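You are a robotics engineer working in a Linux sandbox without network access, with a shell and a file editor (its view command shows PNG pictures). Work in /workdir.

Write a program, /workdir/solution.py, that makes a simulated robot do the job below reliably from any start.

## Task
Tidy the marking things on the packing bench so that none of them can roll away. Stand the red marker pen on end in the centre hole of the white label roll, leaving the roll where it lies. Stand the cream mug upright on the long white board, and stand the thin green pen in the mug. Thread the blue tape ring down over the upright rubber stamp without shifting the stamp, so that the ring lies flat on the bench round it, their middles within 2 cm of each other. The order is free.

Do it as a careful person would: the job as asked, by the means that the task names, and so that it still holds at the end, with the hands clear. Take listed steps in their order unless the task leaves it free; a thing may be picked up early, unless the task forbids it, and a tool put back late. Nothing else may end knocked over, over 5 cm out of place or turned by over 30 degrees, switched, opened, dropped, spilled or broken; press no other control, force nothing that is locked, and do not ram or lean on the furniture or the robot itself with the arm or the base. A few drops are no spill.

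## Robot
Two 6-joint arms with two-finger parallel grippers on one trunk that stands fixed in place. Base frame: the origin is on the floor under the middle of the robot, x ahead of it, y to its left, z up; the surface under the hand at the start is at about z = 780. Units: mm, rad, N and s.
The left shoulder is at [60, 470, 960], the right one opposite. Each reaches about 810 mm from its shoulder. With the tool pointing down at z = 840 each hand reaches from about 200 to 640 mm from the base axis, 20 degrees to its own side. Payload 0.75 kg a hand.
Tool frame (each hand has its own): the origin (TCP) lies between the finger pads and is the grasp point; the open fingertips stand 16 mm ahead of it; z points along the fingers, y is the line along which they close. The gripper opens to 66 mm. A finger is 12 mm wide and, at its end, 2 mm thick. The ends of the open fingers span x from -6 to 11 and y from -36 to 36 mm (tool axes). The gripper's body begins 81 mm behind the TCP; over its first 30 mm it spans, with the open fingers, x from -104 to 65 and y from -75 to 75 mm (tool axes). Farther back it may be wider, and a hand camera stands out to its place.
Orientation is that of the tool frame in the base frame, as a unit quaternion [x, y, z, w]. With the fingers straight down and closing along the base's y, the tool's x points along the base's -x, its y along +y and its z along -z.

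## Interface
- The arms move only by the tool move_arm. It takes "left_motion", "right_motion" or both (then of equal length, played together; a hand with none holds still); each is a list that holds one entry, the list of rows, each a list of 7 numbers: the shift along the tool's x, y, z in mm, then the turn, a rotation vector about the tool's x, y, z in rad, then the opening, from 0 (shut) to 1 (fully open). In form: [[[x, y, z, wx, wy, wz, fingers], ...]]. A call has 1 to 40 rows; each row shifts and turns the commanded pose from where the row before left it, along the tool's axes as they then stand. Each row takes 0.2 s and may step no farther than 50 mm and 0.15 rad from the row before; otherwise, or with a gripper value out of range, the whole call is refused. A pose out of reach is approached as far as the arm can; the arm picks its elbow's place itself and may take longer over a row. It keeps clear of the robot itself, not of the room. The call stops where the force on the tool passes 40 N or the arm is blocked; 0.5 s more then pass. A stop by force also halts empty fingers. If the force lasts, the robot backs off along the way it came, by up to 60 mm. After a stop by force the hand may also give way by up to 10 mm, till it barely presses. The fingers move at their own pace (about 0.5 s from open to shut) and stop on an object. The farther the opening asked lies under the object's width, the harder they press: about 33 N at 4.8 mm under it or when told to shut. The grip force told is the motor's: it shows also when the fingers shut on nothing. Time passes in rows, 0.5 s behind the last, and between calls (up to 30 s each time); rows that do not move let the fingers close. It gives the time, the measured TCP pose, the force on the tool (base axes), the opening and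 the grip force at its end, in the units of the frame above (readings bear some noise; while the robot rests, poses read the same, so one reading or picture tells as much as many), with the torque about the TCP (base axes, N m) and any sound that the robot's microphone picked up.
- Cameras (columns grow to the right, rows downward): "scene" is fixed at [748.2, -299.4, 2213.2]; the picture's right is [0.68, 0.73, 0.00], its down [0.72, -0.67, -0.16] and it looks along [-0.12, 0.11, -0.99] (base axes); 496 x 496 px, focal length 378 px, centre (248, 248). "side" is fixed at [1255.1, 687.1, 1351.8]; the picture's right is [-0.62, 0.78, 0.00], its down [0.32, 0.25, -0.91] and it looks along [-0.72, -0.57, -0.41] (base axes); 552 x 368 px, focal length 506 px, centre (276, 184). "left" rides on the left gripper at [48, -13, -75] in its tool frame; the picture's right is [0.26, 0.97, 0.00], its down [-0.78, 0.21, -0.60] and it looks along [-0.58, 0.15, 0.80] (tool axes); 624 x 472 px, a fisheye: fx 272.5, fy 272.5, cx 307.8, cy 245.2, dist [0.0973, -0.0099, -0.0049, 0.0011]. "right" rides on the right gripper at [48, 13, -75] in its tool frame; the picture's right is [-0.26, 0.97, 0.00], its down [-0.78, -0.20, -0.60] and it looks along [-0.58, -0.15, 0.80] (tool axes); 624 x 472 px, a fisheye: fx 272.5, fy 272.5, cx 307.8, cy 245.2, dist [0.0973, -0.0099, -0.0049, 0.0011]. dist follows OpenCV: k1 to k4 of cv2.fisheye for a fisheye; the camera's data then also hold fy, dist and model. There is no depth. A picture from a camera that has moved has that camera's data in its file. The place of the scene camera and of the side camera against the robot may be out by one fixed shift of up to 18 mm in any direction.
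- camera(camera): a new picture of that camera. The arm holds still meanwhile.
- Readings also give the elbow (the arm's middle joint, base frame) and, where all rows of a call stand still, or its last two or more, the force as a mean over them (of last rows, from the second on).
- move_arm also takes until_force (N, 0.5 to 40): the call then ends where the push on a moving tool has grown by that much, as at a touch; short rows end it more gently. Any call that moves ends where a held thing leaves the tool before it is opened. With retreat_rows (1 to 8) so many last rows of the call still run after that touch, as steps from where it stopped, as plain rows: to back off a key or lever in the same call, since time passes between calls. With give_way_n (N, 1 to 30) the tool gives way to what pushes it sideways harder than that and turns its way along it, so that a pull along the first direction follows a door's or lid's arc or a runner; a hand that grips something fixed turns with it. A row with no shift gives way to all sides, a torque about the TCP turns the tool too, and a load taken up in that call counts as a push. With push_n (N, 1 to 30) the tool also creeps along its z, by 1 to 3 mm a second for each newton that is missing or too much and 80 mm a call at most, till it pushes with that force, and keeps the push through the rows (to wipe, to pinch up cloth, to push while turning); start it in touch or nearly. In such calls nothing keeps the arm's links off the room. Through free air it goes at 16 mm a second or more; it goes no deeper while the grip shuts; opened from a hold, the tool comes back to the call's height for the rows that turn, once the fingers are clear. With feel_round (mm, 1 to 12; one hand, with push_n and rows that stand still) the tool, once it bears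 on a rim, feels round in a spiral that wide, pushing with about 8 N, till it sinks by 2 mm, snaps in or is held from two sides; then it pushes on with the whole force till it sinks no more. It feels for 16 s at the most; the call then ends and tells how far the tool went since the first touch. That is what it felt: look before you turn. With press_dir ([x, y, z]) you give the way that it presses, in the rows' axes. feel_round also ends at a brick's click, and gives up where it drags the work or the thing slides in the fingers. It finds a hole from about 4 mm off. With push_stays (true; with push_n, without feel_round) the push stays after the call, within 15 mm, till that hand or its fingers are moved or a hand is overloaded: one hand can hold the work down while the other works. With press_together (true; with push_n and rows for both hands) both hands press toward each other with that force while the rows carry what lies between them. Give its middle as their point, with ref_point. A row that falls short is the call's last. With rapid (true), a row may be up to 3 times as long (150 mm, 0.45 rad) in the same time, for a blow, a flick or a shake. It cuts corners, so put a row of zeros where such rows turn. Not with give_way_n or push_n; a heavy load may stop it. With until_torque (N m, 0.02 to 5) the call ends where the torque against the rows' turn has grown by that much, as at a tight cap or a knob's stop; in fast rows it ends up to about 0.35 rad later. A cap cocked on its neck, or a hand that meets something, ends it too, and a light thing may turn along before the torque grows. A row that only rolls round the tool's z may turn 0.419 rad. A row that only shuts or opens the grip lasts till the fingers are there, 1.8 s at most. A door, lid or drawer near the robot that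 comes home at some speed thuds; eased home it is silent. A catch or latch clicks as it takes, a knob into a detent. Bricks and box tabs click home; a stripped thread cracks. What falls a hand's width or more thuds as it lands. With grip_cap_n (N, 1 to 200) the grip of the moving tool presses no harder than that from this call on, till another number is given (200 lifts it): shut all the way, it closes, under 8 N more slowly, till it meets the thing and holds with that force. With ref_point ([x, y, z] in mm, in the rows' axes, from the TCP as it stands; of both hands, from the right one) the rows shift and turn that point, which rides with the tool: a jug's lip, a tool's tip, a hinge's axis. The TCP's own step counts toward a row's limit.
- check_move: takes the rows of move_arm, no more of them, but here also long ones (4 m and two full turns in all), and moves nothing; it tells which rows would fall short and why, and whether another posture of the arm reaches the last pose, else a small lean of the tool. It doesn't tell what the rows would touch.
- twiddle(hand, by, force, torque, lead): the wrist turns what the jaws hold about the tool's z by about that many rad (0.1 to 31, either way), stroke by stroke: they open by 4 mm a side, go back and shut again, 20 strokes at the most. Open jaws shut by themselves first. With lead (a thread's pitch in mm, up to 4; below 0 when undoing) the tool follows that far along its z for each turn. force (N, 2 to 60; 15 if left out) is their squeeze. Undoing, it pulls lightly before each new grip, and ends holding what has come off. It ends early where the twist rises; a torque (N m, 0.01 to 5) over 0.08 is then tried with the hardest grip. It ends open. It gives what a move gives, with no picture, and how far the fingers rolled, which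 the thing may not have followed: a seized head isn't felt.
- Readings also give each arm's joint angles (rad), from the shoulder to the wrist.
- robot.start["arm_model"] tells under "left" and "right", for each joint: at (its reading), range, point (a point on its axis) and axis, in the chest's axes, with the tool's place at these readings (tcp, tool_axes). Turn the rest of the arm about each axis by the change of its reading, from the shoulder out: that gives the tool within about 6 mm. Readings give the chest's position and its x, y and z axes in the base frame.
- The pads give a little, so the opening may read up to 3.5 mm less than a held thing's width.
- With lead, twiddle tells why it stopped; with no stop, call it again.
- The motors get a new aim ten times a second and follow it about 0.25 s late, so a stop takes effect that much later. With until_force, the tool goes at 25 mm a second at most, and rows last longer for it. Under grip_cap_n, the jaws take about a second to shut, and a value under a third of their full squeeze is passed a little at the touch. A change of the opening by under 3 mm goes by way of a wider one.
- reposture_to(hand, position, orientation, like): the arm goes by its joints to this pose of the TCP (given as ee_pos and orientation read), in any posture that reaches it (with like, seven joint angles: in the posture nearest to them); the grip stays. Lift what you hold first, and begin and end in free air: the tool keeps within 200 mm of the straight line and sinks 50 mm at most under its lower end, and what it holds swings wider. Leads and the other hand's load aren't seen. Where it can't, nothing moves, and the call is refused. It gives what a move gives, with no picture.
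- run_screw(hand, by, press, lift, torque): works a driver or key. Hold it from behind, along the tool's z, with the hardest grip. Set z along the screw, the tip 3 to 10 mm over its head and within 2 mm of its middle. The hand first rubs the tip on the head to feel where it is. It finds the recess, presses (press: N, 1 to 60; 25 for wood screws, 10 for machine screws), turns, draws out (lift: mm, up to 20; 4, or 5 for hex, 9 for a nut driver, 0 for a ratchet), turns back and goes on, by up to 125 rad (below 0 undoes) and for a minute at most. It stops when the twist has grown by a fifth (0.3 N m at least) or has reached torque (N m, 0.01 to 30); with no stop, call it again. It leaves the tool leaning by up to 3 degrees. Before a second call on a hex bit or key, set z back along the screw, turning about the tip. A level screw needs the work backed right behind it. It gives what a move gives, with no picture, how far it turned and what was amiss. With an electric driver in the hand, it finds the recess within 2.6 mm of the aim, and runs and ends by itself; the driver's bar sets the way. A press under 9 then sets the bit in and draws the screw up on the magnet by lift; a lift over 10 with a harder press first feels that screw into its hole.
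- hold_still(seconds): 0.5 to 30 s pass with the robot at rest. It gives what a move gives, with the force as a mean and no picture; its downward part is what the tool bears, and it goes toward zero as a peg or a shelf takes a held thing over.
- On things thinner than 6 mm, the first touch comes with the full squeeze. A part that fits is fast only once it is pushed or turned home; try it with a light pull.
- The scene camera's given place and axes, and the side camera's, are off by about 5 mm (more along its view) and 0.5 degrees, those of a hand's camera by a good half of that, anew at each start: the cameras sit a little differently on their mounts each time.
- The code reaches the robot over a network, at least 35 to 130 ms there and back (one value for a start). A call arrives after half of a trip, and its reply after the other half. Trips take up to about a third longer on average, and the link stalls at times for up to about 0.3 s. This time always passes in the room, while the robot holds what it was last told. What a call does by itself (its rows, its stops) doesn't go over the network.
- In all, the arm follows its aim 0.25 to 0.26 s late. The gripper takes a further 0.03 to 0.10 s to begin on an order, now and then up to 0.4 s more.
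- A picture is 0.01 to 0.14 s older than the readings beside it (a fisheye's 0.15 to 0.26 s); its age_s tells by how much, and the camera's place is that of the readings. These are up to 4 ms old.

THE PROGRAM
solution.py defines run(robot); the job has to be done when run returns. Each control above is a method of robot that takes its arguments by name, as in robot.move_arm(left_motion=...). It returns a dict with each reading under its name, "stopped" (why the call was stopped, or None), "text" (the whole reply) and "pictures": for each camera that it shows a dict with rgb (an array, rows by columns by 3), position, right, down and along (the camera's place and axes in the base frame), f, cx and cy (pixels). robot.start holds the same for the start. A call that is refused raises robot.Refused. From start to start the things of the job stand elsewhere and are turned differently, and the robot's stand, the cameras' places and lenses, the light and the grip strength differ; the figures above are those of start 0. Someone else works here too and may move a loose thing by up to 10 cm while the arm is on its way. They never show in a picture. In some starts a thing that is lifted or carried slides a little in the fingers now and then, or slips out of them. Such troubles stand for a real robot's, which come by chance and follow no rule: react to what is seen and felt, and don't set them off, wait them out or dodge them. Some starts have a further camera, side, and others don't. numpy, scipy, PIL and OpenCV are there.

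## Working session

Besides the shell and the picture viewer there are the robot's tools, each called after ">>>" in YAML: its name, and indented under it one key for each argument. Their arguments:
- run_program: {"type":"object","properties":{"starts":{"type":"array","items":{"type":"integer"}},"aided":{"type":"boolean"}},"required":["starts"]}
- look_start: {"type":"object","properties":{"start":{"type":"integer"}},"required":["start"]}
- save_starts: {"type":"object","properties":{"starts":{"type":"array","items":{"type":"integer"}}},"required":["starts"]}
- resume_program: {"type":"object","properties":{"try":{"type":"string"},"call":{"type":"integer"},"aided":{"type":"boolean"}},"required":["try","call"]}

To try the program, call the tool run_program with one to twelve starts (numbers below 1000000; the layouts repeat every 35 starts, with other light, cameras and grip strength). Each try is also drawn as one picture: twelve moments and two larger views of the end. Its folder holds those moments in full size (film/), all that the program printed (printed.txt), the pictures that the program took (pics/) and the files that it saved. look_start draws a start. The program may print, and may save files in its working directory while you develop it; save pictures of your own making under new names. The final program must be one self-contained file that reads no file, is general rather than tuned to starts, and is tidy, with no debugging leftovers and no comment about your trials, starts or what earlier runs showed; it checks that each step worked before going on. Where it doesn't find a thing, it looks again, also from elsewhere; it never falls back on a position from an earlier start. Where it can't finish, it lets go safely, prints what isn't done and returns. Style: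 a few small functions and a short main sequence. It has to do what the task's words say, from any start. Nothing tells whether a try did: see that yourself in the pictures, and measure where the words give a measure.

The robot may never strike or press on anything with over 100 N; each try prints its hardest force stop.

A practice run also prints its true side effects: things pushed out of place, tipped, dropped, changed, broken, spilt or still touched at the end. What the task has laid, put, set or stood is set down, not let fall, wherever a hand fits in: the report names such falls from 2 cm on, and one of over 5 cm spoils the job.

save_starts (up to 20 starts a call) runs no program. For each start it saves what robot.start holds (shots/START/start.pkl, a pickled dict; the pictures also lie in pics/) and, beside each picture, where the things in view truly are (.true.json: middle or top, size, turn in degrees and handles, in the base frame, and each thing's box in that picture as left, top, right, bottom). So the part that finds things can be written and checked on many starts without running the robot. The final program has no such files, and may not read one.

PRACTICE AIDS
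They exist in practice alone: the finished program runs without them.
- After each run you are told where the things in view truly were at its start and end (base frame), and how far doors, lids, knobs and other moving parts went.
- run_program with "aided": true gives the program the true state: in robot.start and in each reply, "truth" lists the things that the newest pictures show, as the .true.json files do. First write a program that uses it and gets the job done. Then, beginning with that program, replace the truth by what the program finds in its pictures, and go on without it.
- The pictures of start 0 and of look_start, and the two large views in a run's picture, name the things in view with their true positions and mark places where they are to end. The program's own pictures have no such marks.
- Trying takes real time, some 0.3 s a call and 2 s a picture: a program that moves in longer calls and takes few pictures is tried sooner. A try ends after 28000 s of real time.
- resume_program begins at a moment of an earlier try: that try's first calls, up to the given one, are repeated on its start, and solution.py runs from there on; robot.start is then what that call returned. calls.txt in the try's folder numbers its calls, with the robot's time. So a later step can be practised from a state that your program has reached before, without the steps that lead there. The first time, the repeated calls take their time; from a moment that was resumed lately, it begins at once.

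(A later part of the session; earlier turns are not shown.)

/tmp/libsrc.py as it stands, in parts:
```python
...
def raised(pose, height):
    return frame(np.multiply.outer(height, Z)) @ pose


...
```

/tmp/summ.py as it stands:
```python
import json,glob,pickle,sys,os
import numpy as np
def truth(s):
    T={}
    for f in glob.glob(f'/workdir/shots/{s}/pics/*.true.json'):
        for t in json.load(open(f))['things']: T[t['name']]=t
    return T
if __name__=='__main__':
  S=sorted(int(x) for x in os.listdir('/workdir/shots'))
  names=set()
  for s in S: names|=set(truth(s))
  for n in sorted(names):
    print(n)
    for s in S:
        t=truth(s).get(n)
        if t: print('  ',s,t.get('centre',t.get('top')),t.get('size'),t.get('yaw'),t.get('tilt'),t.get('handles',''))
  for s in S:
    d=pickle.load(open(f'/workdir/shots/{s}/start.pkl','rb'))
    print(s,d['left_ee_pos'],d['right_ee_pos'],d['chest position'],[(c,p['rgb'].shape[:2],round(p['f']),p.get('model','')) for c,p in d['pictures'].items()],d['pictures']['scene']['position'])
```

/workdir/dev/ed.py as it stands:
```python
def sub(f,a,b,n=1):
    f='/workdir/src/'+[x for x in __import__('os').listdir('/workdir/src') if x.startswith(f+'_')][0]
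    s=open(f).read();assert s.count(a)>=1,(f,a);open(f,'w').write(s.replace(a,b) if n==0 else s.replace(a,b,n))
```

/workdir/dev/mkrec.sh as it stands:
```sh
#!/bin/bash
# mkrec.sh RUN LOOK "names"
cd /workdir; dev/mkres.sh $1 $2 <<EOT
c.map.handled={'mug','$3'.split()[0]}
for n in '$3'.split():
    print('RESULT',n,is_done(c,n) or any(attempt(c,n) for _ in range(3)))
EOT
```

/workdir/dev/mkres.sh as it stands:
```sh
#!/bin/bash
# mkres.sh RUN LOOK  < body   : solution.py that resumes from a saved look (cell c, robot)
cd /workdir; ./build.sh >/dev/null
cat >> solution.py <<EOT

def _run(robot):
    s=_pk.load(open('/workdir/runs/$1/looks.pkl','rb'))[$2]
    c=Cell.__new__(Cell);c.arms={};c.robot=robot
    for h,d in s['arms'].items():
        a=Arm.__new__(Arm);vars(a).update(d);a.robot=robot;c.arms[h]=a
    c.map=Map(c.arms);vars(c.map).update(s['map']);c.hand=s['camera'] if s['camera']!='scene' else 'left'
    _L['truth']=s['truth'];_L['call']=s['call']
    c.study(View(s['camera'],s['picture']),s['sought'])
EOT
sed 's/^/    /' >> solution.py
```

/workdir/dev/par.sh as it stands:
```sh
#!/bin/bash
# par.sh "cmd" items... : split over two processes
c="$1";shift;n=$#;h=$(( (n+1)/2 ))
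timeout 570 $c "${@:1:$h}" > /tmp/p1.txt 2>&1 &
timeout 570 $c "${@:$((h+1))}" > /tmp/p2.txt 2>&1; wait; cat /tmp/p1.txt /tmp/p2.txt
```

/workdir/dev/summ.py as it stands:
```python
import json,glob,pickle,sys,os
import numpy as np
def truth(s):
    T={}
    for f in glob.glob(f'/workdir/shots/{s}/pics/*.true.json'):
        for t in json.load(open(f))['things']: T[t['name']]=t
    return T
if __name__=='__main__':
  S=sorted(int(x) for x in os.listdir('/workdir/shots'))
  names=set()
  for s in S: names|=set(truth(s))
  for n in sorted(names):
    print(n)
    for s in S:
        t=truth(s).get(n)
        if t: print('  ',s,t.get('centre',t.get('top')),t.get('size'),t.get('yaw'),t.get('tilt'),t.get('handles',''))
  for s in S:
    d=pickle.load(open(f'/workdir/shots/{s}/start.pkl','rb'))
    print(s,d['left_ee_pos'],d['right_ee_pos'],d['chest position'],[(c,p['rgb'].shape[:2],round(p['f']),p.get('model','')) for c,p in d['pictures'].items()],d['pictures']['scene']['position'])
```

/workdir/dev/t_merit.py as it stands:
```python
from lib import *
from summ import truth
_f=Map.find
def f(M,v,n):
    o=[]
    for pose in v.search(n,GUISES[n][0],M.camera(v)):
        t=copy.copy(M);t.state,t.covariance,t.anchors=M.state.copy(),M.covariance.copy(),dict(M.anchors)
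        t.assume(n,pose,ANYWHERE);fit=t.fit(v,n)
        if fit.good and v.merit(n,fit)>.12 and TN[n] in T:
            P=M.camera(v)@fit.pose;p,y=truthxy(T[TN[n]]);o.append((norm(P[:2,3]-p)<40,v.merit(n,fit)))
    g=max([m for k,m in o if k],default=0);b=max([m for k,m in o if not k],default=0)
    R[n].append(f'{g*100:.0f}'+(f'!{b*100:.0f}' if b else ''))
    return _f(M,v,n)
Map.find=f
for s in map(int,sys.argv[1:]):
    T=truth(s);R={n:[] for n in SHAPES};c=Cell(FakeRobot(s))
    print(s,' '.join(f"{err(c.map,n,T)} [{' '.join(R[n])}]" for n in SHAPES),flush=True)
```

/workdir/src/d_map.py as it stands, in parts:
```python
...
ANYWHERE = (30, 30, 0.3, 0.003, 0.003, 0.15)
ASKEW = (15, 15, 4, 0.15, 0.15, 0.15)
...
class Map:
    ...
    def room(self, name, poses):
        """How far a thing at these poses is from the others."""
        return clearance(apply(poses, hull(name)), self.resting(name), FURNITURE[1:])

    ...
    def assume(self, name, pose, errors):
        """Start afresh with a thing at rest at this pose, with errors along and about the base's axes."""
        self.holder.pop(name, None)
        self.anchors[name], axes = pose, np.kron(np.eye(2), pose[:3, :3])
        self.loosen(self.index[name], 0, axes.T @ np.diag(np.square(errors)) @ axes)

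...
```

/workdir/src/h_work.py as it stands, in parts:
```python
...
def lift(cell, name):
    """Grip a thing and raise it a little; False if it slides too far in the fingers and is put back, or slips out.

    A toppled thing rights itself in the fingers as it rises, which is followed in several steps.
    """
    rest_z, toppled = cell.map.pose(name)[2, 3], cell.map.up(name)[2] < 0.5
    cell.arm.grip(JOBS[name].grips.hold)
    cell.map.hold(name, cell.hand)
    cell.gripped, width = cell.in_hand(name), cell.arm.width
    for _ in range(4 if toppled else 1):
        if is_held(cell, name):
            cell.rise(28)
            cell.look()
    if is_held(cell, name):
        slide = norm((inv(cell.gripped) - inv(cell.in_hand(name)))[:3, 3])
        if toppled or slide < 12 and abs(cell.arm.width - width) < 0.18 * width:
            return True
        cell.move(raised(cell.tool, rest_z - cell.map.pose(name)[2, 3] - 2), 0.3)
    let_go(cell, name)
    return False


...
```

```bash
cd /workdir; sed -i 's/range(4 if toppled else 1)/range(3 if toppled else 1)/; s/A toppled thing rights itself in the fingers/A toppled thing swings in the fingers/' src/h_work.py; dev/mkrec.sh 029_start108 11 "mug"
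```

```text
(no output)
```

>>> resume_program:
  try: "029_start108"
  call: 24
  aided: true

```text
start 108: the program ran to its end; ended at 260 s after 78 calls; force stops 0; side effects: none; picture: runs/034_start108/film.png
truly, at the start (base frame, mm): marker pen middle [334.0, 136.0, 789.0], turned -110.0 degrees; large label roll middle [442.0, 84.0, 801.0], turned 5.0 degrees; mug middle [369.0, 343.0, 827.0], turned -108.0 degrees; stop board middle [721.0, 248.0, 789.0], turned 94.0 degrees; pen middle [417.0, -36.0, 785.0], turned 10.0 degrees; masking tape middle [302.0, -150.0, 792.0], turned 95.0 degrees; packing bench top top [600.0, -390.0, 780.0], turned -90.0 degrees; rubber stamp middle [493.0, -172.0, 819.0], turned -90.0 degrees; backing paper strip middle [535.0, 50.0, 780.0], its own corners [[507.0, 132.0, 780.0], [534.0, -36.0, 781.0], [563.0, -32.0, 781.0], [537.0, 136.0, 780.0]], 100% lying open
truly, at the end (base frame, mm): marker pen middle [334.0, 136.0, 789.0], turned -110.0 degrees; large label roll middle [442.0, 84.0, 801.0], turned 5.0 degrees; mug middle [622.0, 242.0, 844.0], turned 22.0 degrees; stop board middle [724.0, 246.0, 789.0], turned 94.0 degrees; pen middle [417.0, -36.0, 785.0], turned 10.0 degrees; masking tape middle [302.0, -150.0, 792.0], turned 95.0 degrees; packing bench top top [600.0, -390.0, 780.0], turned -90.0 degrees; backing paper strip middle [535.0, 50.0, 780.0], its own corners [[507.0, 132.0, 780.0], [534.0, -36.0, 781.0], [563.0, -32.0, 781.0], [537.0, 136.0, 780.0]], 100% lying open; paper scrap middle [519.0, -768.0, 780.0], turned -90.0 degrees
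truly, parts that move: bulb box flap turns from 0 (shut) to 150 (open) degrees: 0 at the start, 0 to 0 on the way, 0 at the end
#102 RESULT mug True
picks  mug mug mug mug
```

```bash
cd /workdir; dev/mkrec.sh 029_start105 12 "mug"
```

```text
(no output)
```

>>> resume_program:
  try: "029_start105"
  call: 30
  aided: true

```text
start 105: the program ran to its end; ended at 130 s after 29 calls; force stops 0; side effects: none; picture: runs/035_start105/film.png
truly, at the start (base frame, mm): marker pen middle [236.0, 150.0, 789.0], turned -104.0 degrees; large label roll middle [361.0, 46.0, 801.0], turned -70.0 degrees; mug middle [480.0, 424.0, 827.0], turned 81.0 degrees; stop board middle [730.0, 118.0, 788.0], turned -66.0 degrees; pen middle [313.0, -84.0, 785.0], turned -54.0 degrees; masking tape middle [435.0, -300.0, 792.0], turned -25.0 degrees; packing bench top top [550.0, -440.0, 780.0], turned -90.0 degrees; rubber stamp middle [441.0, -140.0, 819.0], turned -90.0 degrees; backing paper strip middle [485.0, 0.0, 780.0], its own corners [[457.0, 82.0, 780.0], [484.0, -86.0, 781.0], [513.0, -82.0, 781.0], [487.0, 86.0, 780.0]], 100% lying open
truly, at the end (base frame, mm): marker pen middle [236.0, 150.0, 789.0], turned -104.0 degrees; large label roll middle [361.0, 46.0, 801.0], turned -70.0 degrees; mug middle [620.0, 62.0, 843.0], turned -94.0 degrees; stop board middle [730.0, 118.0, 788.0], turned -66.0 degrees; pen middle [313.0, -84.0, 785.0], turned -54.0 degrees; masking tape middle [435.0, -300.0, 792.0], turned -25.0 degrees; packing bench top top [550.0, -440.0, 780.0], turned -90.0 degrees; backing paper strip middle [485.0, 0.0, 780.0], its own corners [[457.0, 82.0, 780.0], [484.0, -86.0, 781.0], [513.0, -82.0, 781.0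], [487.0, 86.0, 780.0]], 100% lying open; rubber stamp middle [441.0, -140.0, 819.0], turned -90.0 degrees; paper scrap middle [469.0, -818.0, 780.0], turned -90.0 degrees
truly, parts that move: bulb box flap turns from 0 (shut) to 150 (open) degrees: 0 at the start, 0 to 0 on the way, 0 at the end; bulb box flap turns from 0 (shut) to 150 (open) degrees: 0 at the start, 0 to 0 on the way, 0 at the end; bulb box flap turns from 0 (shut) to 150 (open) degrees: 0 at the start, 0 to 0 on the way, 0 at the end
#59 RESULT mug True
picks  mug
```

```bash
cd /workdir; dev/mkrec.sh 029_start107 26 "pen"
```

```text
(no output)
```

>>> resume_program:
  try: "029_start107"
  call: 68
  aided: true

```text
start 107: the program ran to its end; ended at 205 s after 25 calls; force stops 0; side effects: none; picture: runs/036_start107/film.png
truly, at the start (base frame, mm): marker pen middle [327.0, 142.0, 789.0], turned 166.0 degrees; large label roll middle [410.0, 50.0, 801.0], turned -90.0 degrees; mug middle [281.0, 295.0, 827.0], turned 121.0 degrees; stop board middle [714.0, 101.0, 789.0], turned 157.0 degrees; pen middle [279.0, 21.0, 785.0], turned -161.0 degrees; masking tape middle [256.0, -171.0, 792.0], turned -146.0 degrees; packing bench top top [550.0, -440.0, 780.0], turned -90.0 degrees; rubber stamp middle [429.0, -149.0, 819.0], turned -90.0 degrees; backing paper strip middle [485.0, 0.0, 780.0], its own corners [[457.0, 82.0, 780.0], [484.0, -86.0, 781.0], [513.0, -82.0, 781.0], [487.0, 86.0, 780.0]], 100% lying open
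truly, at the end (base frame, mm): marker pen middle [327.0, 142.0, 789.0], turned 166.0 degrees; large label roll middle [410.0, 50.0, 801.0], turned -90.0 degrees; mug middle [723.0, 182.0, 845.0], turned -150.0 degrees; stop board middle [714.0, 101.0, 789.0], turned 157.0 degrees; pen middle [719.0, 198.0, 869.0], turned -20.0 degrees; masking tape middle [256.0, -171.0, 792.0], turned -146.0 degrees; packing bench top top [550.0, -440.0, 780.0], turned -90.0 degrees; backing paper strip middle [485.0, 0.0, 780.0], its own corners [[457.0, 82.0, 780.0], [483.0, -86.0, 781.0], [513.0, -82.0, 781.0], [487.0, 86.0, 780.0]], 100% lying open; paper scrap middle [469.0, -818.0, 780.0], turned -90.0 degrees
truly, parts that move: bulb box flap turns from 0 (shut) to 150 (open) degrees: 0 at the start, 0 to 0 on the way, 0 at the end; bulb box flap turns from 0 (shut) to 150 (open) degrees: 0 at the start, 0 to 0 on the way, 0 at the end; bulb box flap turns from 0 (shut) to 150 (open) degrees: 0 at the start, 0 to 0 on the way, 0 at the end; bulb box flap turns from 0 (shut) to 150 (open) degrees: 0 at the start, 0 to 0 on the way, 0 at the end
#93 RESULT pen True
picks  pen
```

```bash
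cd /workdir; dev/mkrec.sh 029_start110 23 "pen"
```

```text
(no output)
```

>>> resume_program:
  try: "029_start110"
  call: 59
  aided: true

```text
start 110: the program ran to its end; ended at 183 s after 28 calls; force stops 0; side effects: none; picture: runs/037_start110/film.png
truly, at the start (base frame, mm): marker pen middle [253.0, 153.0, 789.0], turned 110.0 degrees; large label roll middle [366.0, 84.0, 801.0], turned -74.0 degrees; mug middle [329.0, 400.0, 827.0], turned -153.0 degrees; stop board middle [743.0, 168.0, 789.0], turned -167.0 degrees; pen middle [295.0, -26.0, 785.0], turned -3.0 degrees; masking tape middle [371.0, -296.0, 792.0], turned -25.0 degrees; packing bench top top [550.0, -390.0, 780.0], turned -90.0 degrees; backing paper strip middle [485.0, 50.0, 780.0], its own corners [[457.0, 132.0, 780.0], [484.0, -36.0, 781.0], [513.0, -32.0, 781.0], [487.0, 136.0, 780.0]], 100% lying open; rubber stamp middle [542.0, -123.0, 819.0], turned -90.0 degrees
truly, at the end (base frame, mm): marker pen middle [253.0, 153.0, 789.0], turned 110.0 degrees; large label roll middle [366.0, 84.0, 801.0], turned -74.0 degrees; mug middle [713.0, 260.0, 845.0], turned -77.0 degrees; stop board middle [743.0, 168.0, 789.0], turned -167.0 degrees; pen middle [692.0, 262.0, 872.0], turned -143.0 degrees; masking tape middle [371.0, -296.0, 792.0], turned -25.0 degrees; packing bench top top [550.0, -390.0, 780.0], turned -90.0 degrees; backing paper strip middle [491.0, 43.0, 780.0], its own corners [[478.0, 129.0, 780.0], [475.0, -41.0, 781.0], [505.0, -42.0, 781.0], [508.0, 128.0, 780.0]], 100% lying open
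truly, parts that move: bulb box flap turns from 0 (shut) to 150 (open) degrees: 0 at the start, 0 to 0 on the way, 0 at the end; bulb box flap turns from 0 (shut) to 150 (open) degrees: 0 at the start, 0 to 0 on the way, 0 at the end; bulb box flap turns from 0 (shut) to 150 (open) degrees: 0 at the start, 0 to 0 on the way, 0 at the end; bulb box flap turns from 0 (shut) to 150 (open) degrees: 0 at the start, 0 to 0 on the way, 0 at the end
#87 RESULT pen True
picks  pen
```

```bash
cd /workdir; cp -r src src_v8; python3 dev/log.py 034_start108 0 98 | grep -v "insp/travel\|look_at/travel\|rise/move" | cut -c1-150 | sed 's/|board.*\(MISSED.*\)/ \1/; s/|board.*//; s/board q.*tilt 0\/0//'; python3 dev/log.py 036_start107 70 82 | cut -c1-150; python3 dev/log.py 037_start110 60 76 | cut -c1-150 | grep PLAN
```

```text
#24 LOOK0 left [] f0.98 board q0.79 [11.1 -6.3 -1.1] tilt 0/1
#26 LOOK1 left [] f0.98 board q0.84 [10.9 -6.1 -1.2] tilt 0/1
#28 LOOK2 left [] f1.0 board q0.77 [10.9 -5.8 -1.2] tilt 0/1
DONE? mug False
#29 LOOK3 left ['mug'] f1.0 board q0.81 [11.1 -5.4 -1.2] tilt 0/1MISSED ['mug']
#30 LOOK4 scene ['mug'] fNone mug q0.97 [6.6 27.7 -24.7] tilt 93/27
#32 LOOK5 left ['mug'] f0.72 board q0.94 [10.1 -4.9 -1.1] tilt 0/1 MISSED ['mug']
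#33 LOOK6 left ['mug'] f0.77 board q0.91 [9.6 -4.6 -1.1] tilt 0/1 MISSED ['mug']
#34 LOOK7 scene ['mug'] fNone mug q0.97 [5.6 28.3 -24.5] tilt 93/27
#36 LOOK8 left ['mug'] f0.85 board q0.93 [9. -4.3 -1.1] tilt 0/1 MISSED ['mug']
#37 LOOK9 left ['mug'] f0.87 board q0.91 [8.8 -4.1 -1.1] tilt 0/1 MISSED ['mug']
#38 LOOK10 scene ['mug'] fNone mug q0.98 [5.8 26.5 -21.] tilt 93/27
#40 LOOK11 left ['mug'] f0.8 board q0.96 [8.4 -3.8 -1.] tilt 0/1 MISSED ['mug']
#41 LOOK12 left ['mug'] f0.85 board q0.88 [8.2 -3.7 -1.] tilt 0/1 MISSED ['mug']
#42 LOOK13 scene ['mug'] fNone mug q0.97 [5.3 26.9 -21.1] tilt 94/27
PLAN left board 8.27 lean 52 [-0.1 0.35 2.24 -1.67 0.7 -1.16] grip [-34. 12. 93.] -> [642. 253. 889.] -45 [-0.18 0.73 1.23 -0.84 0.82 1.37] 0.1s
PLAN none right board 0.0s
#43 l pick/approach/travel p[408,352,888] F[8,1,-2] w=36.0 
#44 l pick/approach/travel p[409,353,879] F[1,2,5] w=36.0 
#45 LOOK14 left [] f0.78 
#46 l pick/approach/move p[449,298,916] F[-9,2,-3] w=36.0  miss [1.8 0.3 2.2]
#48 LOOK15 left ['mug'] f0.83 board q0.96 [8.1 -3.6 -1.] tilt 0/1MISSED ['mug']
#49 LOOK16 left ['mug'] f0.8 board q0.91 [8. -3.6 -1.] tilt 0/1MISSED ['mug']
#50 LOOK17 scene ['mug'] fNone mug q0.97 [4.9 26.5 -20.7] tilt 93/27
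#52 LOOK18 left ['mug'] f0.77 board q0.94 [7.7 -3.5 -1.] tilt 0/1MISSED ['mug']
#53 LOOK19 left ['mug'] f0.75 board q0.91 [7.7 -3.4 -1.] tilt 0/1MISSED ['mug']
#54 LOOK20 scene ['mug'] fNone mug q0.87 [1.5 38.1 -30.5] tilt 90/27
#56 LOOK21 left ['mug'] f0.78 board q0.89 [7.4 -2.9 -1.] tilt 0/1MISSED ['mug']
#57 LOOK22 left ['mug'] f0.8 board q0.84 [7.3 -2.9 -1.] tilt 0/1MISSED ['mug']
#58 LOOK23 scene ['mug'] fNone mug q0.87 [1.2 38.4 -30.5] tilt 90/27
PLAN left board 8.83 lean 51 [-0.07 0.37 2.23 -1.61 0.73 -1.36] grip [-36. 0. 94.] -> [639. 257. 890.] -45 [-0.19 0.69 1.31 -0.85 0.73 1.32] 0.1s
PLAN none right board 0.0s
#59 l pick/approach/travel p[400,355,877] F[2,0,4] w=36.0 
#60 LOOK24 left [] f0.83 
#61 l pick/approach/move p[444,303,906] F[-10,3,1] w=36.0  miss [0.2 0.9 -3.1]
#63 LOOK25 left ['mug'] f0.82 board q0.9 [7.1 -2.6 -1.] tilt 0/1MISSED ['mug']
#64 LOOK26 left ['mug'] f0.8 board q0.88 [6.9 -2.6 -1.] tilt 0/1MISSED ['mug']
#65 LOOK27 scene ['mug'] fNone mug q0.98 [3. 29.8 -24.7] tilt 93/27
#67 LOOK28 left ['mug'] f0.82 board q0.93 [6.6 -2.5 -1.] tilt 0/1MISSED ['mug']
#68 LOOK29 left ['mug'] f0.8 mug q0.83 [-15.5 24. -6.5] tilt 25/27
#70 LOOK30 left ['mug'] f0.88 mug q0.76 [-15.8 24.1 -6.2] tilt 25/27
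PLAN left board 0.6 lean -17 [-0.36 0.42 1.6 -0.18 0.86 2.08] grip [-36. 0. 88.] -> [624. 269. 885.] -20 [-0.33 0.71 1.11 -0.05 0.97 0.14] 0.3s
PLAN none right board 0.0s
#71 l pick/approach/travel p[488,276,967] F[6,-2,-3] w=36.0 
#72 LOOK31 left [] f0.95 mug q0.76 [-16.4 24.2 -6.6] tilt 25/27
#73 l pick/approach/settle/move p[498,267,911] F[3,-1,6] w=36.0  miss [0.9 0.7 -3.4]
#74 LOOK32 left [] f0.93 mug q0.79 [-16.7 24.2 -6.8] tilt 25/27
#75 l pick/approach/move p[509,265,888] F[-12,4,5] w=36.3  miss [-0.8 -3.1 3.]
#76 l pick/approach/move p[511,264,886] F[2,-2,9] w=36.3  miss [1.8 -0.3 1.4]
#77 LOOK33 left [] fNone board q1.0 [6.3 -2.7 -1.] tilt 0/1
#78 l _run/pick/lift/grip p[510,267,881] F[0,-1,7] w=6.9 
#80 LOOK34 left [] f0.6 mug* q0.86 [-18.7 23.6 -8.] tilt 21/22
#81 l pick/lift/move p[508,269,893] F[3,1,3] w=4.3  miss [1. 0.9 -0.2]
#82 l pick/lift/let_go/grip p[508,269,892] F[2,0,2] w=28.3 
#85 LOOK35 left ['mug'] f0.9 mug q0.84 [-18.7 25.7 -2.7] tilt 18/19
PLAN left board 0.63 lean -19 [-0.3 0.51 1.46 -0.35 1.05 2.08] grip [-36. 0. 89.] -> [633. 266. 885.] -25 [-0.29 0.72 1.13 -0.22 0.91 0.53] 0.4s
PLAN none right board 0.0s
#86 l pick/approach/travel p[503,279,965] F[3,-1,6] w=36.3 
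#87 LOOK36 left [] f0.9 mug q0.74 [-18.9 25.3 -3.5] tilt 18/19
#88 l pick/approach/settle/move p[507,262,917] F[3,0,5] w=36.3  miss [0.6 -0.1 0.7]
#89 LOOK37 left [] f0.88 mug q0.76 [-18.7 25.4 -3.7] tilt 18/19
#90 l pick/approach/move p[515,264,886] F[2,-1,5] w=36.3  miss [-0.7 0.9 0.3]
#91 LOOK38 left [] f0.92 mug q0.76 [-18.5 25.5 -4.1] tilt 18/19
#92 l _run/pick/lift/grip p[515,263,885] F[-5,0,3] w=5.8 
#94 LOOK39 left [] fNone mug* q0.79 [-17.9 24.3 -5.4] tilt 18/19
PLAN left board 0.31 lean -20 [-0.3 0.48 1.44 -0.35 1.13 2.] grip [-35. -2. 89.] -> [630. 266. 885.] -25 [-0.29 0.7 1.16 -0.22 0.89 0.52] 0.0s
#95 l place/lower/travel p[604,275,917] F[-21,6,-4] w=5.8 
#96 LOOK40 left [] f0.6 mug* q0.8 [-21.8 -21.8 2.5] tilt 1/2
#97 l place/lower/move p[630,266,884] F[-15,4,5] w=5.8  miss [1.7 -0.2 8.4]
#98 LOOK41 left [] fNone mug* q0.79 [-21.6 -21.9 2.1] tilt 2/0
#70 LOOK1 left ['pen'] f0.85 mug q0.69 [-5.8 6.7 -0.4] tilt 2/0|pen q0.91 [-1.8 3.4 -0.1] tilt 90/178 
PLAN left mug 10.6 lean 20 [-0.6 0.95 0.98 -0.29 0.98 -1.17] grip [-9. -3. -43.] -> [723. 196. 918.] -82 [-0.54 0.95 1.11 2.02 0.65 -2.23] 0.1s
PLAN none right mug 0.0s
#71 l pick/approach/travel p[536,98,879] F[-19,11,0] w=33.8 
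#72 LOOK2 left [] f0.95 mug q0.85 [-5.9 6.8 -0.5] tilt 2/0|pen q0.85 [-1.9 3.4 -0.1] tilt 90/178 
#73 l pick/approach/settle/move p[539,86,830] F[-20,14,3] w=33.8  miss [0.7 1.9 -0.4]
#74 LOOK3 left [] f0.92 mug q0.82 [-6. 6.7 -1.2] tilt 2/0|pen q0.96 [-2.1 3.5 0.] tilt 90/178 
#75 l pick/approach/settle/move p[537,85,825] F[8,-5,3] w=33.8  miss [-0.8 1.3 -5.]
#76 l pick/approach/move p[537,84,804] F[-11,8,8] w=34.0  miss [-1.1 0.1 5.8]
#77 LOOK4 left [] f0.7 pen q0.91 [-2. 3.6 0.1] tilt 90/178 
#78 l _run/pick/lift/grip p[538,83,802] F[-2,1,5] w=8.6 
#79 l pick/lift/rise/move p[540,82,830] F[1,0,-9] w=8.6  miss [2.1 -1.2 -0.6]
#80 LOOK5 left [] f0.63 pen* q0.89 [-1.9 4.6 1.2] tilt 90/175 
PLAN left mug 0.66 lean 22 [-0.6 0.89 0.96 -0.29 1.01 -1.26] grip [-12. -4. -42.] -> [719. 196. 916.] -82 [-0.55 0.94 1.13 2.04 0.67 -2.25] 0.0s
#81 l place/lower/travel p[719,189,1043] F[2,-2,6] w=8.6 
#82 LOOK6 left [] fNone pen* q0.72 [-9.6 3.8 -2.1] tilt 177/87 
PLAN left mug 8.76 lean 26 [-0.63 0.91 1.08 -0.47 0.93 -1.21] grip [-9. 3. 45.] -> [700. 274. 920.] -72 [-0.5 0.8 1.27 1.65 0.73 -1.98] 0.0s
PLAN none right mug 0.1s
PLAN left mug 0.39 lean 28 [-0.61 0.88 1.07 -0.5 0.97 -1.22] grip [-11. 3. 44.] -> [698. 273. 920.] -74 [-0.5 0.81 1.29 1.73 0.75 -2.07] 0.0s
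```

```bash
cd /workdir/dev; for a in "15, 15, 4, 0.15, 0.15, 0.15" "12, 12, 3, 0.28, 0.28, 0.1"; do sed -i "s/^ASKEW = .*/ASKEW = ($a)/" ../src/d_map.py; echo $a; V=1 timeout 250 ./par.sh "python3 t_refind.py mug" 034_start108:5,8,11,15,18 034_start108:21,25,28,30 029_start108:15,17,21,23 | cut -c1-230; done
```

```text
15, 15, 4, 0.15, 0.15, 0.15
034_start108:5 left 1.5s NOT FOUND 27 ([485,283,827] t1 h98 q0.51 m0.22!)
034_start108:8 left 1.2s NOT FOUND 27
034_start108:11 left 1.3s NOT FOUND 27
034_start108:15 left 1.8s NOT FOUND 27 ([496,291,827] t0 h172 q0.40 m0.23!)
034_start108:18 left 1.5s NOT FOUND 27 ([495,292,828] t0 h16 q0.50 m0.29!)
034_start108:21 left 1.7s NOT FOUND 27
034_start108:25 left 1.9s NOT FOUND 27
034_start108:28 left 2.0s (array([-15.7,  24. ,  -6.6]), 0.33, 25) 27 ([495,294,826] t1 h-58 q0.50 m0.22!) ([510,291,840] t25 h-174 q0.82 m0.33)
034_start108:30 left 1.7s (array([ 1.9, 27.8,  3.4]), 0.22, 25) 27 ([494,292,827] t0 h28 q0.42 m0.23!) ([510,291,841] t25 h-175 q0.70 m0.22)
029_start108:15 left 1.5s NOT FOUND 27
029_start108:17 left 1.3s (array([-3.7, -5.8, -1.2]), 0.58, 24) 27 ([507,291,841] t24 h-164 q0.73 m0.58)
029_start108:21 left 1.6s (array([-5.6,  5.5, -0.5]), 0.22, 18) 27 ([520,298,841] t18 h146 q0.61 m0.22)
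029_start108:23 left 1.5s NOT FOUND 27
12, 12, 3, 0.28, 0.28, 0.1
034_start108:5 left 1.4s NOT FOUND 27 ([485,283,827] t1 h98 q0.51 m0.22!)
034_start108:8 left 1.3s NOT FOUND 27
034_start108:11 left 1.2s NOT FOUND 27
034_start108:15 left 1.3s NOT FOUND 27 ([496,291,827] t0 h172 q0.40 m0.23!)
034_start108:18 left 1.5s NOT FOUND 27 ([495,292,828] t0 h16 q0.50 m0.29!)
034_start108:21 left 1.4s NOT FOUND 27
034_start108:25 left 1.9s (array([ 4.2, -4.2,  3.2]), 0.43, 25) 27 ([510,292,841] t25 h-175 q0.75 m0.43)
034_start108:28 left 1.3s (array([-14.9,  25. ,  -7.3]), 0.3, 25) 27 ([495,294,826] t1 h-58 q0.50 m0.22!) ([510,291,839] t25 h-175 q0.81 m0.30)
034_start108:30 left 1.4s NOT FOUND 27 ([494,292,827] t0 h28 q0.42 m0.23!)
029_start108:15 left 1.3s NOT FOUND 27
029_start108:17 left 1.5s (array([-3.7, -5.7, -1.4]), 0.38, 27) 27 ([509,292,842] t27 h-166 q0.67 m0.38)
029_start108:21 left 1.4s NOT FOUND 27
029_start108:23 left 1.3s NOT FOUND 27
```

```bash
cd /workdir/dev; cat > /tmp/e.py <<'E'
from ed import sub
sub('d','''        height = heights[np.argmax(self.room(name, raised(pose, heights)) > -1)]
        self.assume(name, raised(pose, height), ASKEW if height else ANYWHERE)''','''        gaps = self.room(name, raised(pose, heights))
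        self.assume(name, raised(pose, heights[np.argmax(gaps > -1)]), ASKEW if gaps[0] < 20 and heights.any() else ANYWHERE)''')
E
PYTHONPATH=. python3 /tmp/e.py; for a in "15, 15, 6, 0.22, 0.22, 0.15"; do sed -i "s/^ASKEW = .*/ASKEW = ($a)/" ../src/d_map.py; echo $a; V=1 timeout 250 python3 t_refind.py mug 034_start108:5,8,11,15,18,21,25,28,30 029_start108:15,17,21,23 | cut -c1-230; done
```

```text
15, 15, 6, 0.22, 0.22, 0.15
034_start108:5 left 1.5s (array([-16.5,  15. ,  -6. ]), 0.35, 26) 27 ([482,283,826] t9 h66 q0.50 m0.20!) ([512,289,842] t26 h-175 q0.83 m0.35)
034_start108:8 left 1.4s (array([ 8.9, -2.5,  6.1]), 0.48, 26) 27 ([511,290,842] t26 h-174 q0.80 m0.48)
034_start108:11 left 1.3s (array([ 8.5, -2.4,  5.2]), 0.5, 25) 27 ([511,291,842] t25 h-174 q0.81 m0.50) ([529,286,829] t36 h172 q0.50 m0.22!)
034_start108:15 left 1.6s NOT FOUND 27 ([500,293,829] t7 h-162 q0.50 m0.28!)
034_start108:18 left 1.7s (array([  3.7,  -0.7, -12.1]), 0.38, 22) 27 ([505,292,825] t22 h-161 q0.58 m0.38)
034_start108:21 left 1.8s NOT FOUND 27 ([475,289,804] t21 h39 q0.52 m0.32!)
034_start108:25 left 1.8s (array([ 6.8, -2.5,  3.1]), 0.56, 25) 27 ([510,292,840] t25 h-175 q0.85 m0.56)
034_start108:28 left 1.8s NOT FOUND 27 ([494,295,824] t5 h-49 q0.50 m0.22!)
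034_start108:30 left 1.4s (array([  2.3,   0.9, -15.3]), 0.39, 20) 27 ([504,293,821] t20 h-173 q0.67 m0.39)
029_start108:15 left 1.5s NOT FOUND 27
029_start108:17 left 1.7s (array([  7. ,  -3.1, -10.5]), 0.42, 31) 27 ([512,289,834] t26 h-175 q0.61 m0.32) ([516,294,831] t31 h-160 q0.73 m0.42)
029_start108:21 left 1.5s (array([ -2.7, -19.4, -13.8]), 0.25, 16) 27 ([496,269,823] t16 h100 q0.63 m0.25)
029_start108:23 left 1.7s NOT FOUND 27
```

View /workdir/view/a.png

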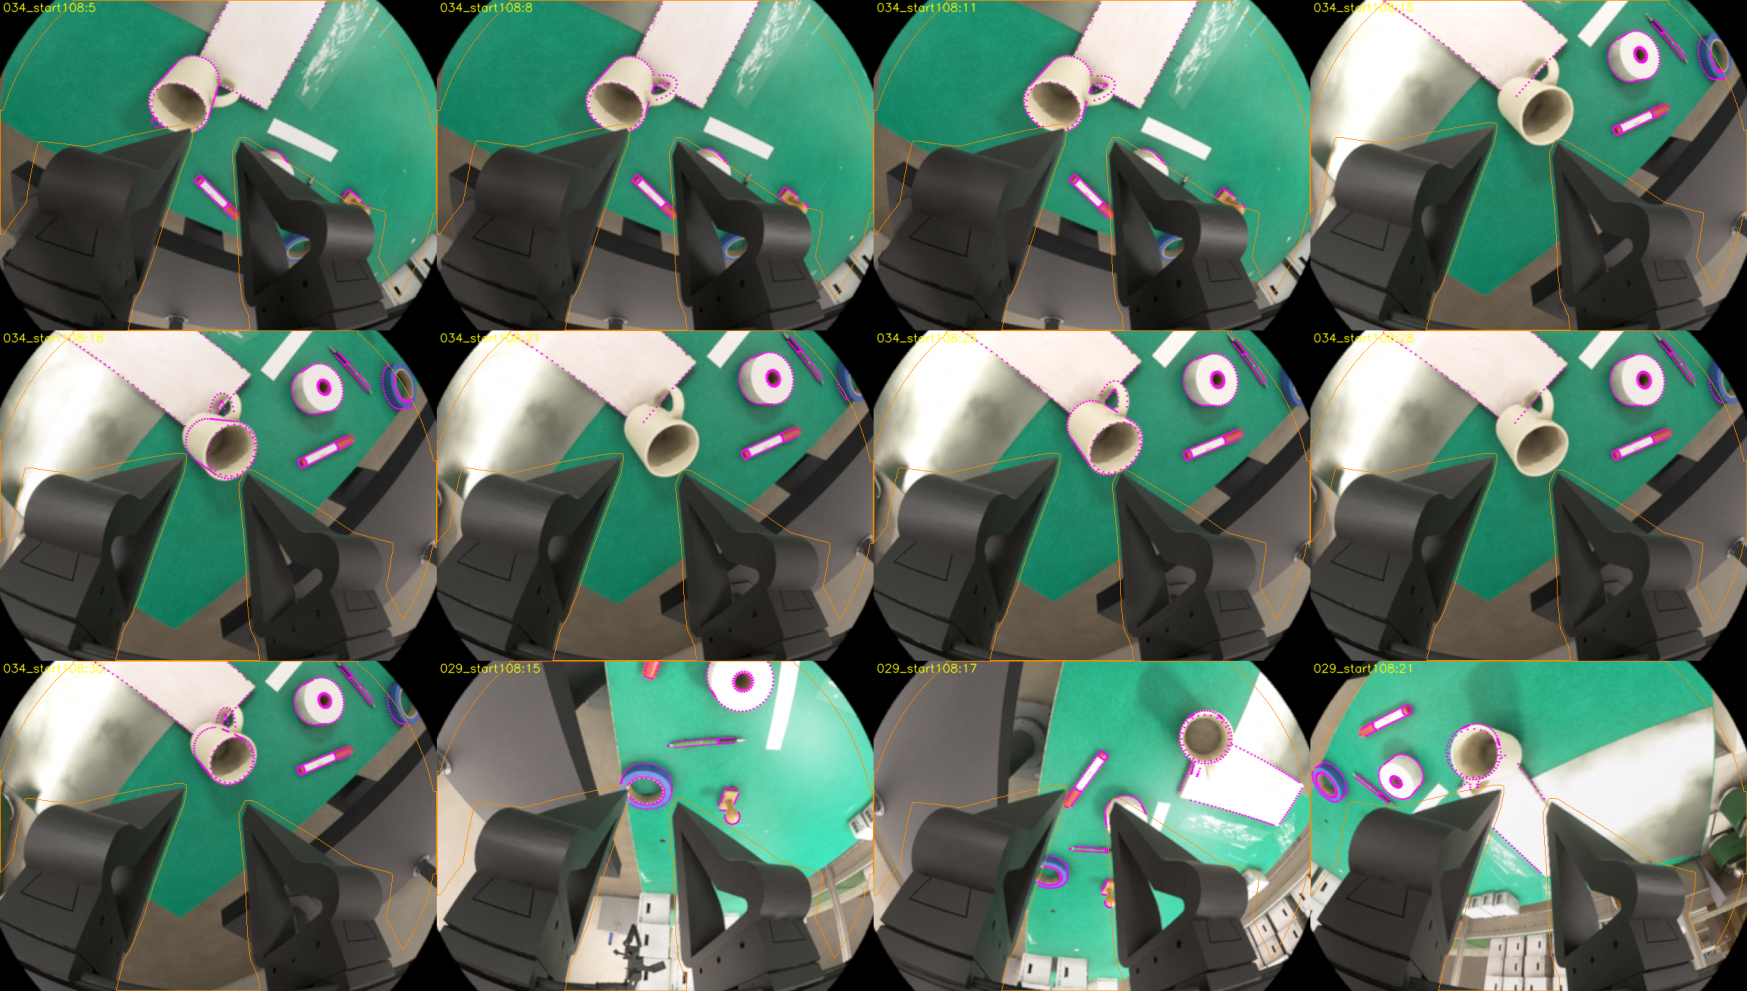

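```bash
cd /workdir/dev; ./par.sh "python3 t_merit.py" $(ls ../shots | sort -n) > /tmp/merit.txt; sed -E 's/ tape:.* (mug:[^]]*\]) board.* (pen:.*)/ \1 \2/' /tmp/merit.txt | awk '{printf "%s | ", $0} NR%2==0{print ""}'; grep -o "[a-z]*:MISSING" /tmp/merit.txt | sort | uniq -c
```

```text
0 mug:0,-0,-2d [70 31 0] pen:-4,1,0d [66!23 28 97] | 1 mug:-2,-4,-1d [70 40 0!13] pen:-3,-5,1d [42 88 0] | 
2 mug:2,-0,2d [57 81 56] pen:5,-3,-0d [0!18 57 81] | 3 mug:4,-2,-0d [79 51 0] pen:3,-1,1d [0!15 48 95] | 
4 mug:-1,-13,1d [74 65 0!15] pen:-3,-11,-0d [93 25 0] | 5 mug:7,2,-146d [26 48 0] pen:1,3,-1d [96!17 0 83] | 
6 mug:-2,4,2d [81 52 0] pen:1,2,-0d [60!21 86 100] | 7 mug:2,-4,1d [59 0 0] pen:3,-2,0d [96 84 100] | 
8 mug:5,-6,-2d [71 69 49] pen:3,-8,-0d [44!18 0 87] | 9 mug:4,-2,0d [56!34 26 0] pen:5,-4,1d [55!16 92 90] | 
10 mug:5,1,1d [69 34 0] pen:4,1,-0d [94!15 15 94] | 11 mug:2,4,-1d [67 57 0] pen:-2,2,-1d [60 0 100] | 
12 mug:5,-1,1d [61 60 42] pen:-1,-2,-0d [0!27 74 62] | 13 mug:2,-1,0d [63 59 41] pen:6,-2,0d [49 96 96] | 
14 mug:3,3,165d [36 27 0] pen:-1,-1,0d [41!19 70 97] | 36 mug:4,-11,-2d [81 56 0] pen:2,-12,1d [60 95 0] | 
41 mug:-3,1,1d [45 39 0] pen:-2,-0,-0d [80!16 80 100] | 42 mug:5,7,0d [71 46 0] pen:6,2,1d [72!36 52 97] | 
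43 mug:6,-6,1d [55!21 57 39] pen:7,-9,1d [65!28 0 87] | 44 mug:7,-5,0d [47 50 0] pen:7,-8,1d [31!20 27 97] | 
45 mug:-2,4,0d [82 26 47] pen:-3,4,-0d [76!23 71 100] | 46 mug:-1,3,-92d [46 46 70] pen:-1,-1,-0d [75!35 0!43 64] | 
47 mug:4,6,-1d [81!17 40 0] pen:1,4,-0d [64 71 65] | 48 mug:5,-3,-1d [69 0 0] pen:6,-1,-0d [62!31 98 0] | 
49 mug:3,1,1d [77 45 0] pen:1,-3,1d [25 87 82] | 50 mug:2,7,-0d [62 49 0] pen:4,3,0d [66 56!15 77] | 
51 mug:1,4,3d [72 43 0] pen:-1,0,1d [56!16 64 93] | 52 mug:7,1,-1d [66 55 0] pen:4,-2,-1d [64 0 94] | 
53 mug:3,-4,-1d [36 0 0] pen:4,-5,1d [45!15 44 67] | 54 mug:-2,3,0d [68 28 0] pen:7,1,1d [60 37 62] | 
```

```bash
cd /workdir/dev; ./par.sh "python3 t_plan.py mug,pen,marker" $(seq 0 19) | awk '{printf "%s %s %s %s %s %s| ", $1,$2,$3,$4,($4=="RELAY"?$5:""),$NF} NR%6==0{print ""}'
```

```text
0 mug l 2.5  1.7s| 0 pen l 2.0  0.3s| 0 marker l 2.2  0.9s| 1 mug l 1.2  0.5s| 1 pen l 1.0  1.0s| 1 marker l 1.2  0.3s| 
2 mug l 5.8  3.1s| 2 pen l 1.5  1.2s| 2 marker l 1.1  0.3s| 3 mug l 0.5  0.4s| 3 pen l 2.9  0.6s| 3 marker l 0.4  0.2s| 
4 mug l 1.0  0.7s| 4 pen l 2.4  1.9s| 4 marker l 3.4  0.7s| 5 mug l 2.6  1.4s| 5 pen l 2.0  1.8s| 5 marker l 2.7  0.9s| 
6 mug l 2.1  1.4s| 6 pen l 1.3  0.7s| 6 marker l 0.5  0.1s| 7 mug l 3.6  2.4s| 7 pen l 2.0  1.3s| 7 marker l 1.3  0.5s| 
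8 mug l 2.2  1.5s| 8 pen l 1.9  1.5s| 8 marker l 3.0  0.9s| 9 mug l 6.3  3.2s| 9 pen l 1.5  0.5s| 9 marker l 10.9  0.2s| 
10 mug l 1.4  0.8s| 10 pen l 2.2  1.4s| 10 marker l 1.1  0.5s| 11 mug l 2.7  1.4s| 11 pen l 12.8  0.5s| 11 marker l 0.5  0.4s| 
12 mug l 0.7  0.5s| 12 pen l 4.0  0.9s| 12 marker l 0.5  0.1s| 13 mug l 0.8  0.5s| 13 pen l 1.2  0.9s| 13 marker l 0.4  0.1s| 
14 mug l 1.0  0.5s| 14 pen l 0.8  0.4s| 14 marker l 0.6  0.1s| 15 mug l 1.0  0.6s| 15 pen l 2.0  1.5s| 15 marker l 1.1  0.4s| 
16 mug l 1.9  1.1s| 16 pen l 0.6  0.3s| 16 marker l 1.3  0.3s| 17 mug l 4.5  2.9s| 17 pen l 1.8  1.4s| 17 marker l 11.4  2.2s| 
18 mug l 3.0  2.0s| 18 pen l 0.9  0.4s| 18 marker l 1.5  0.3s| 19 mug l 4.8  3.5s| 19 pen l 1.5  1.6s| 19 marker l 0.6  0.2s| 
```

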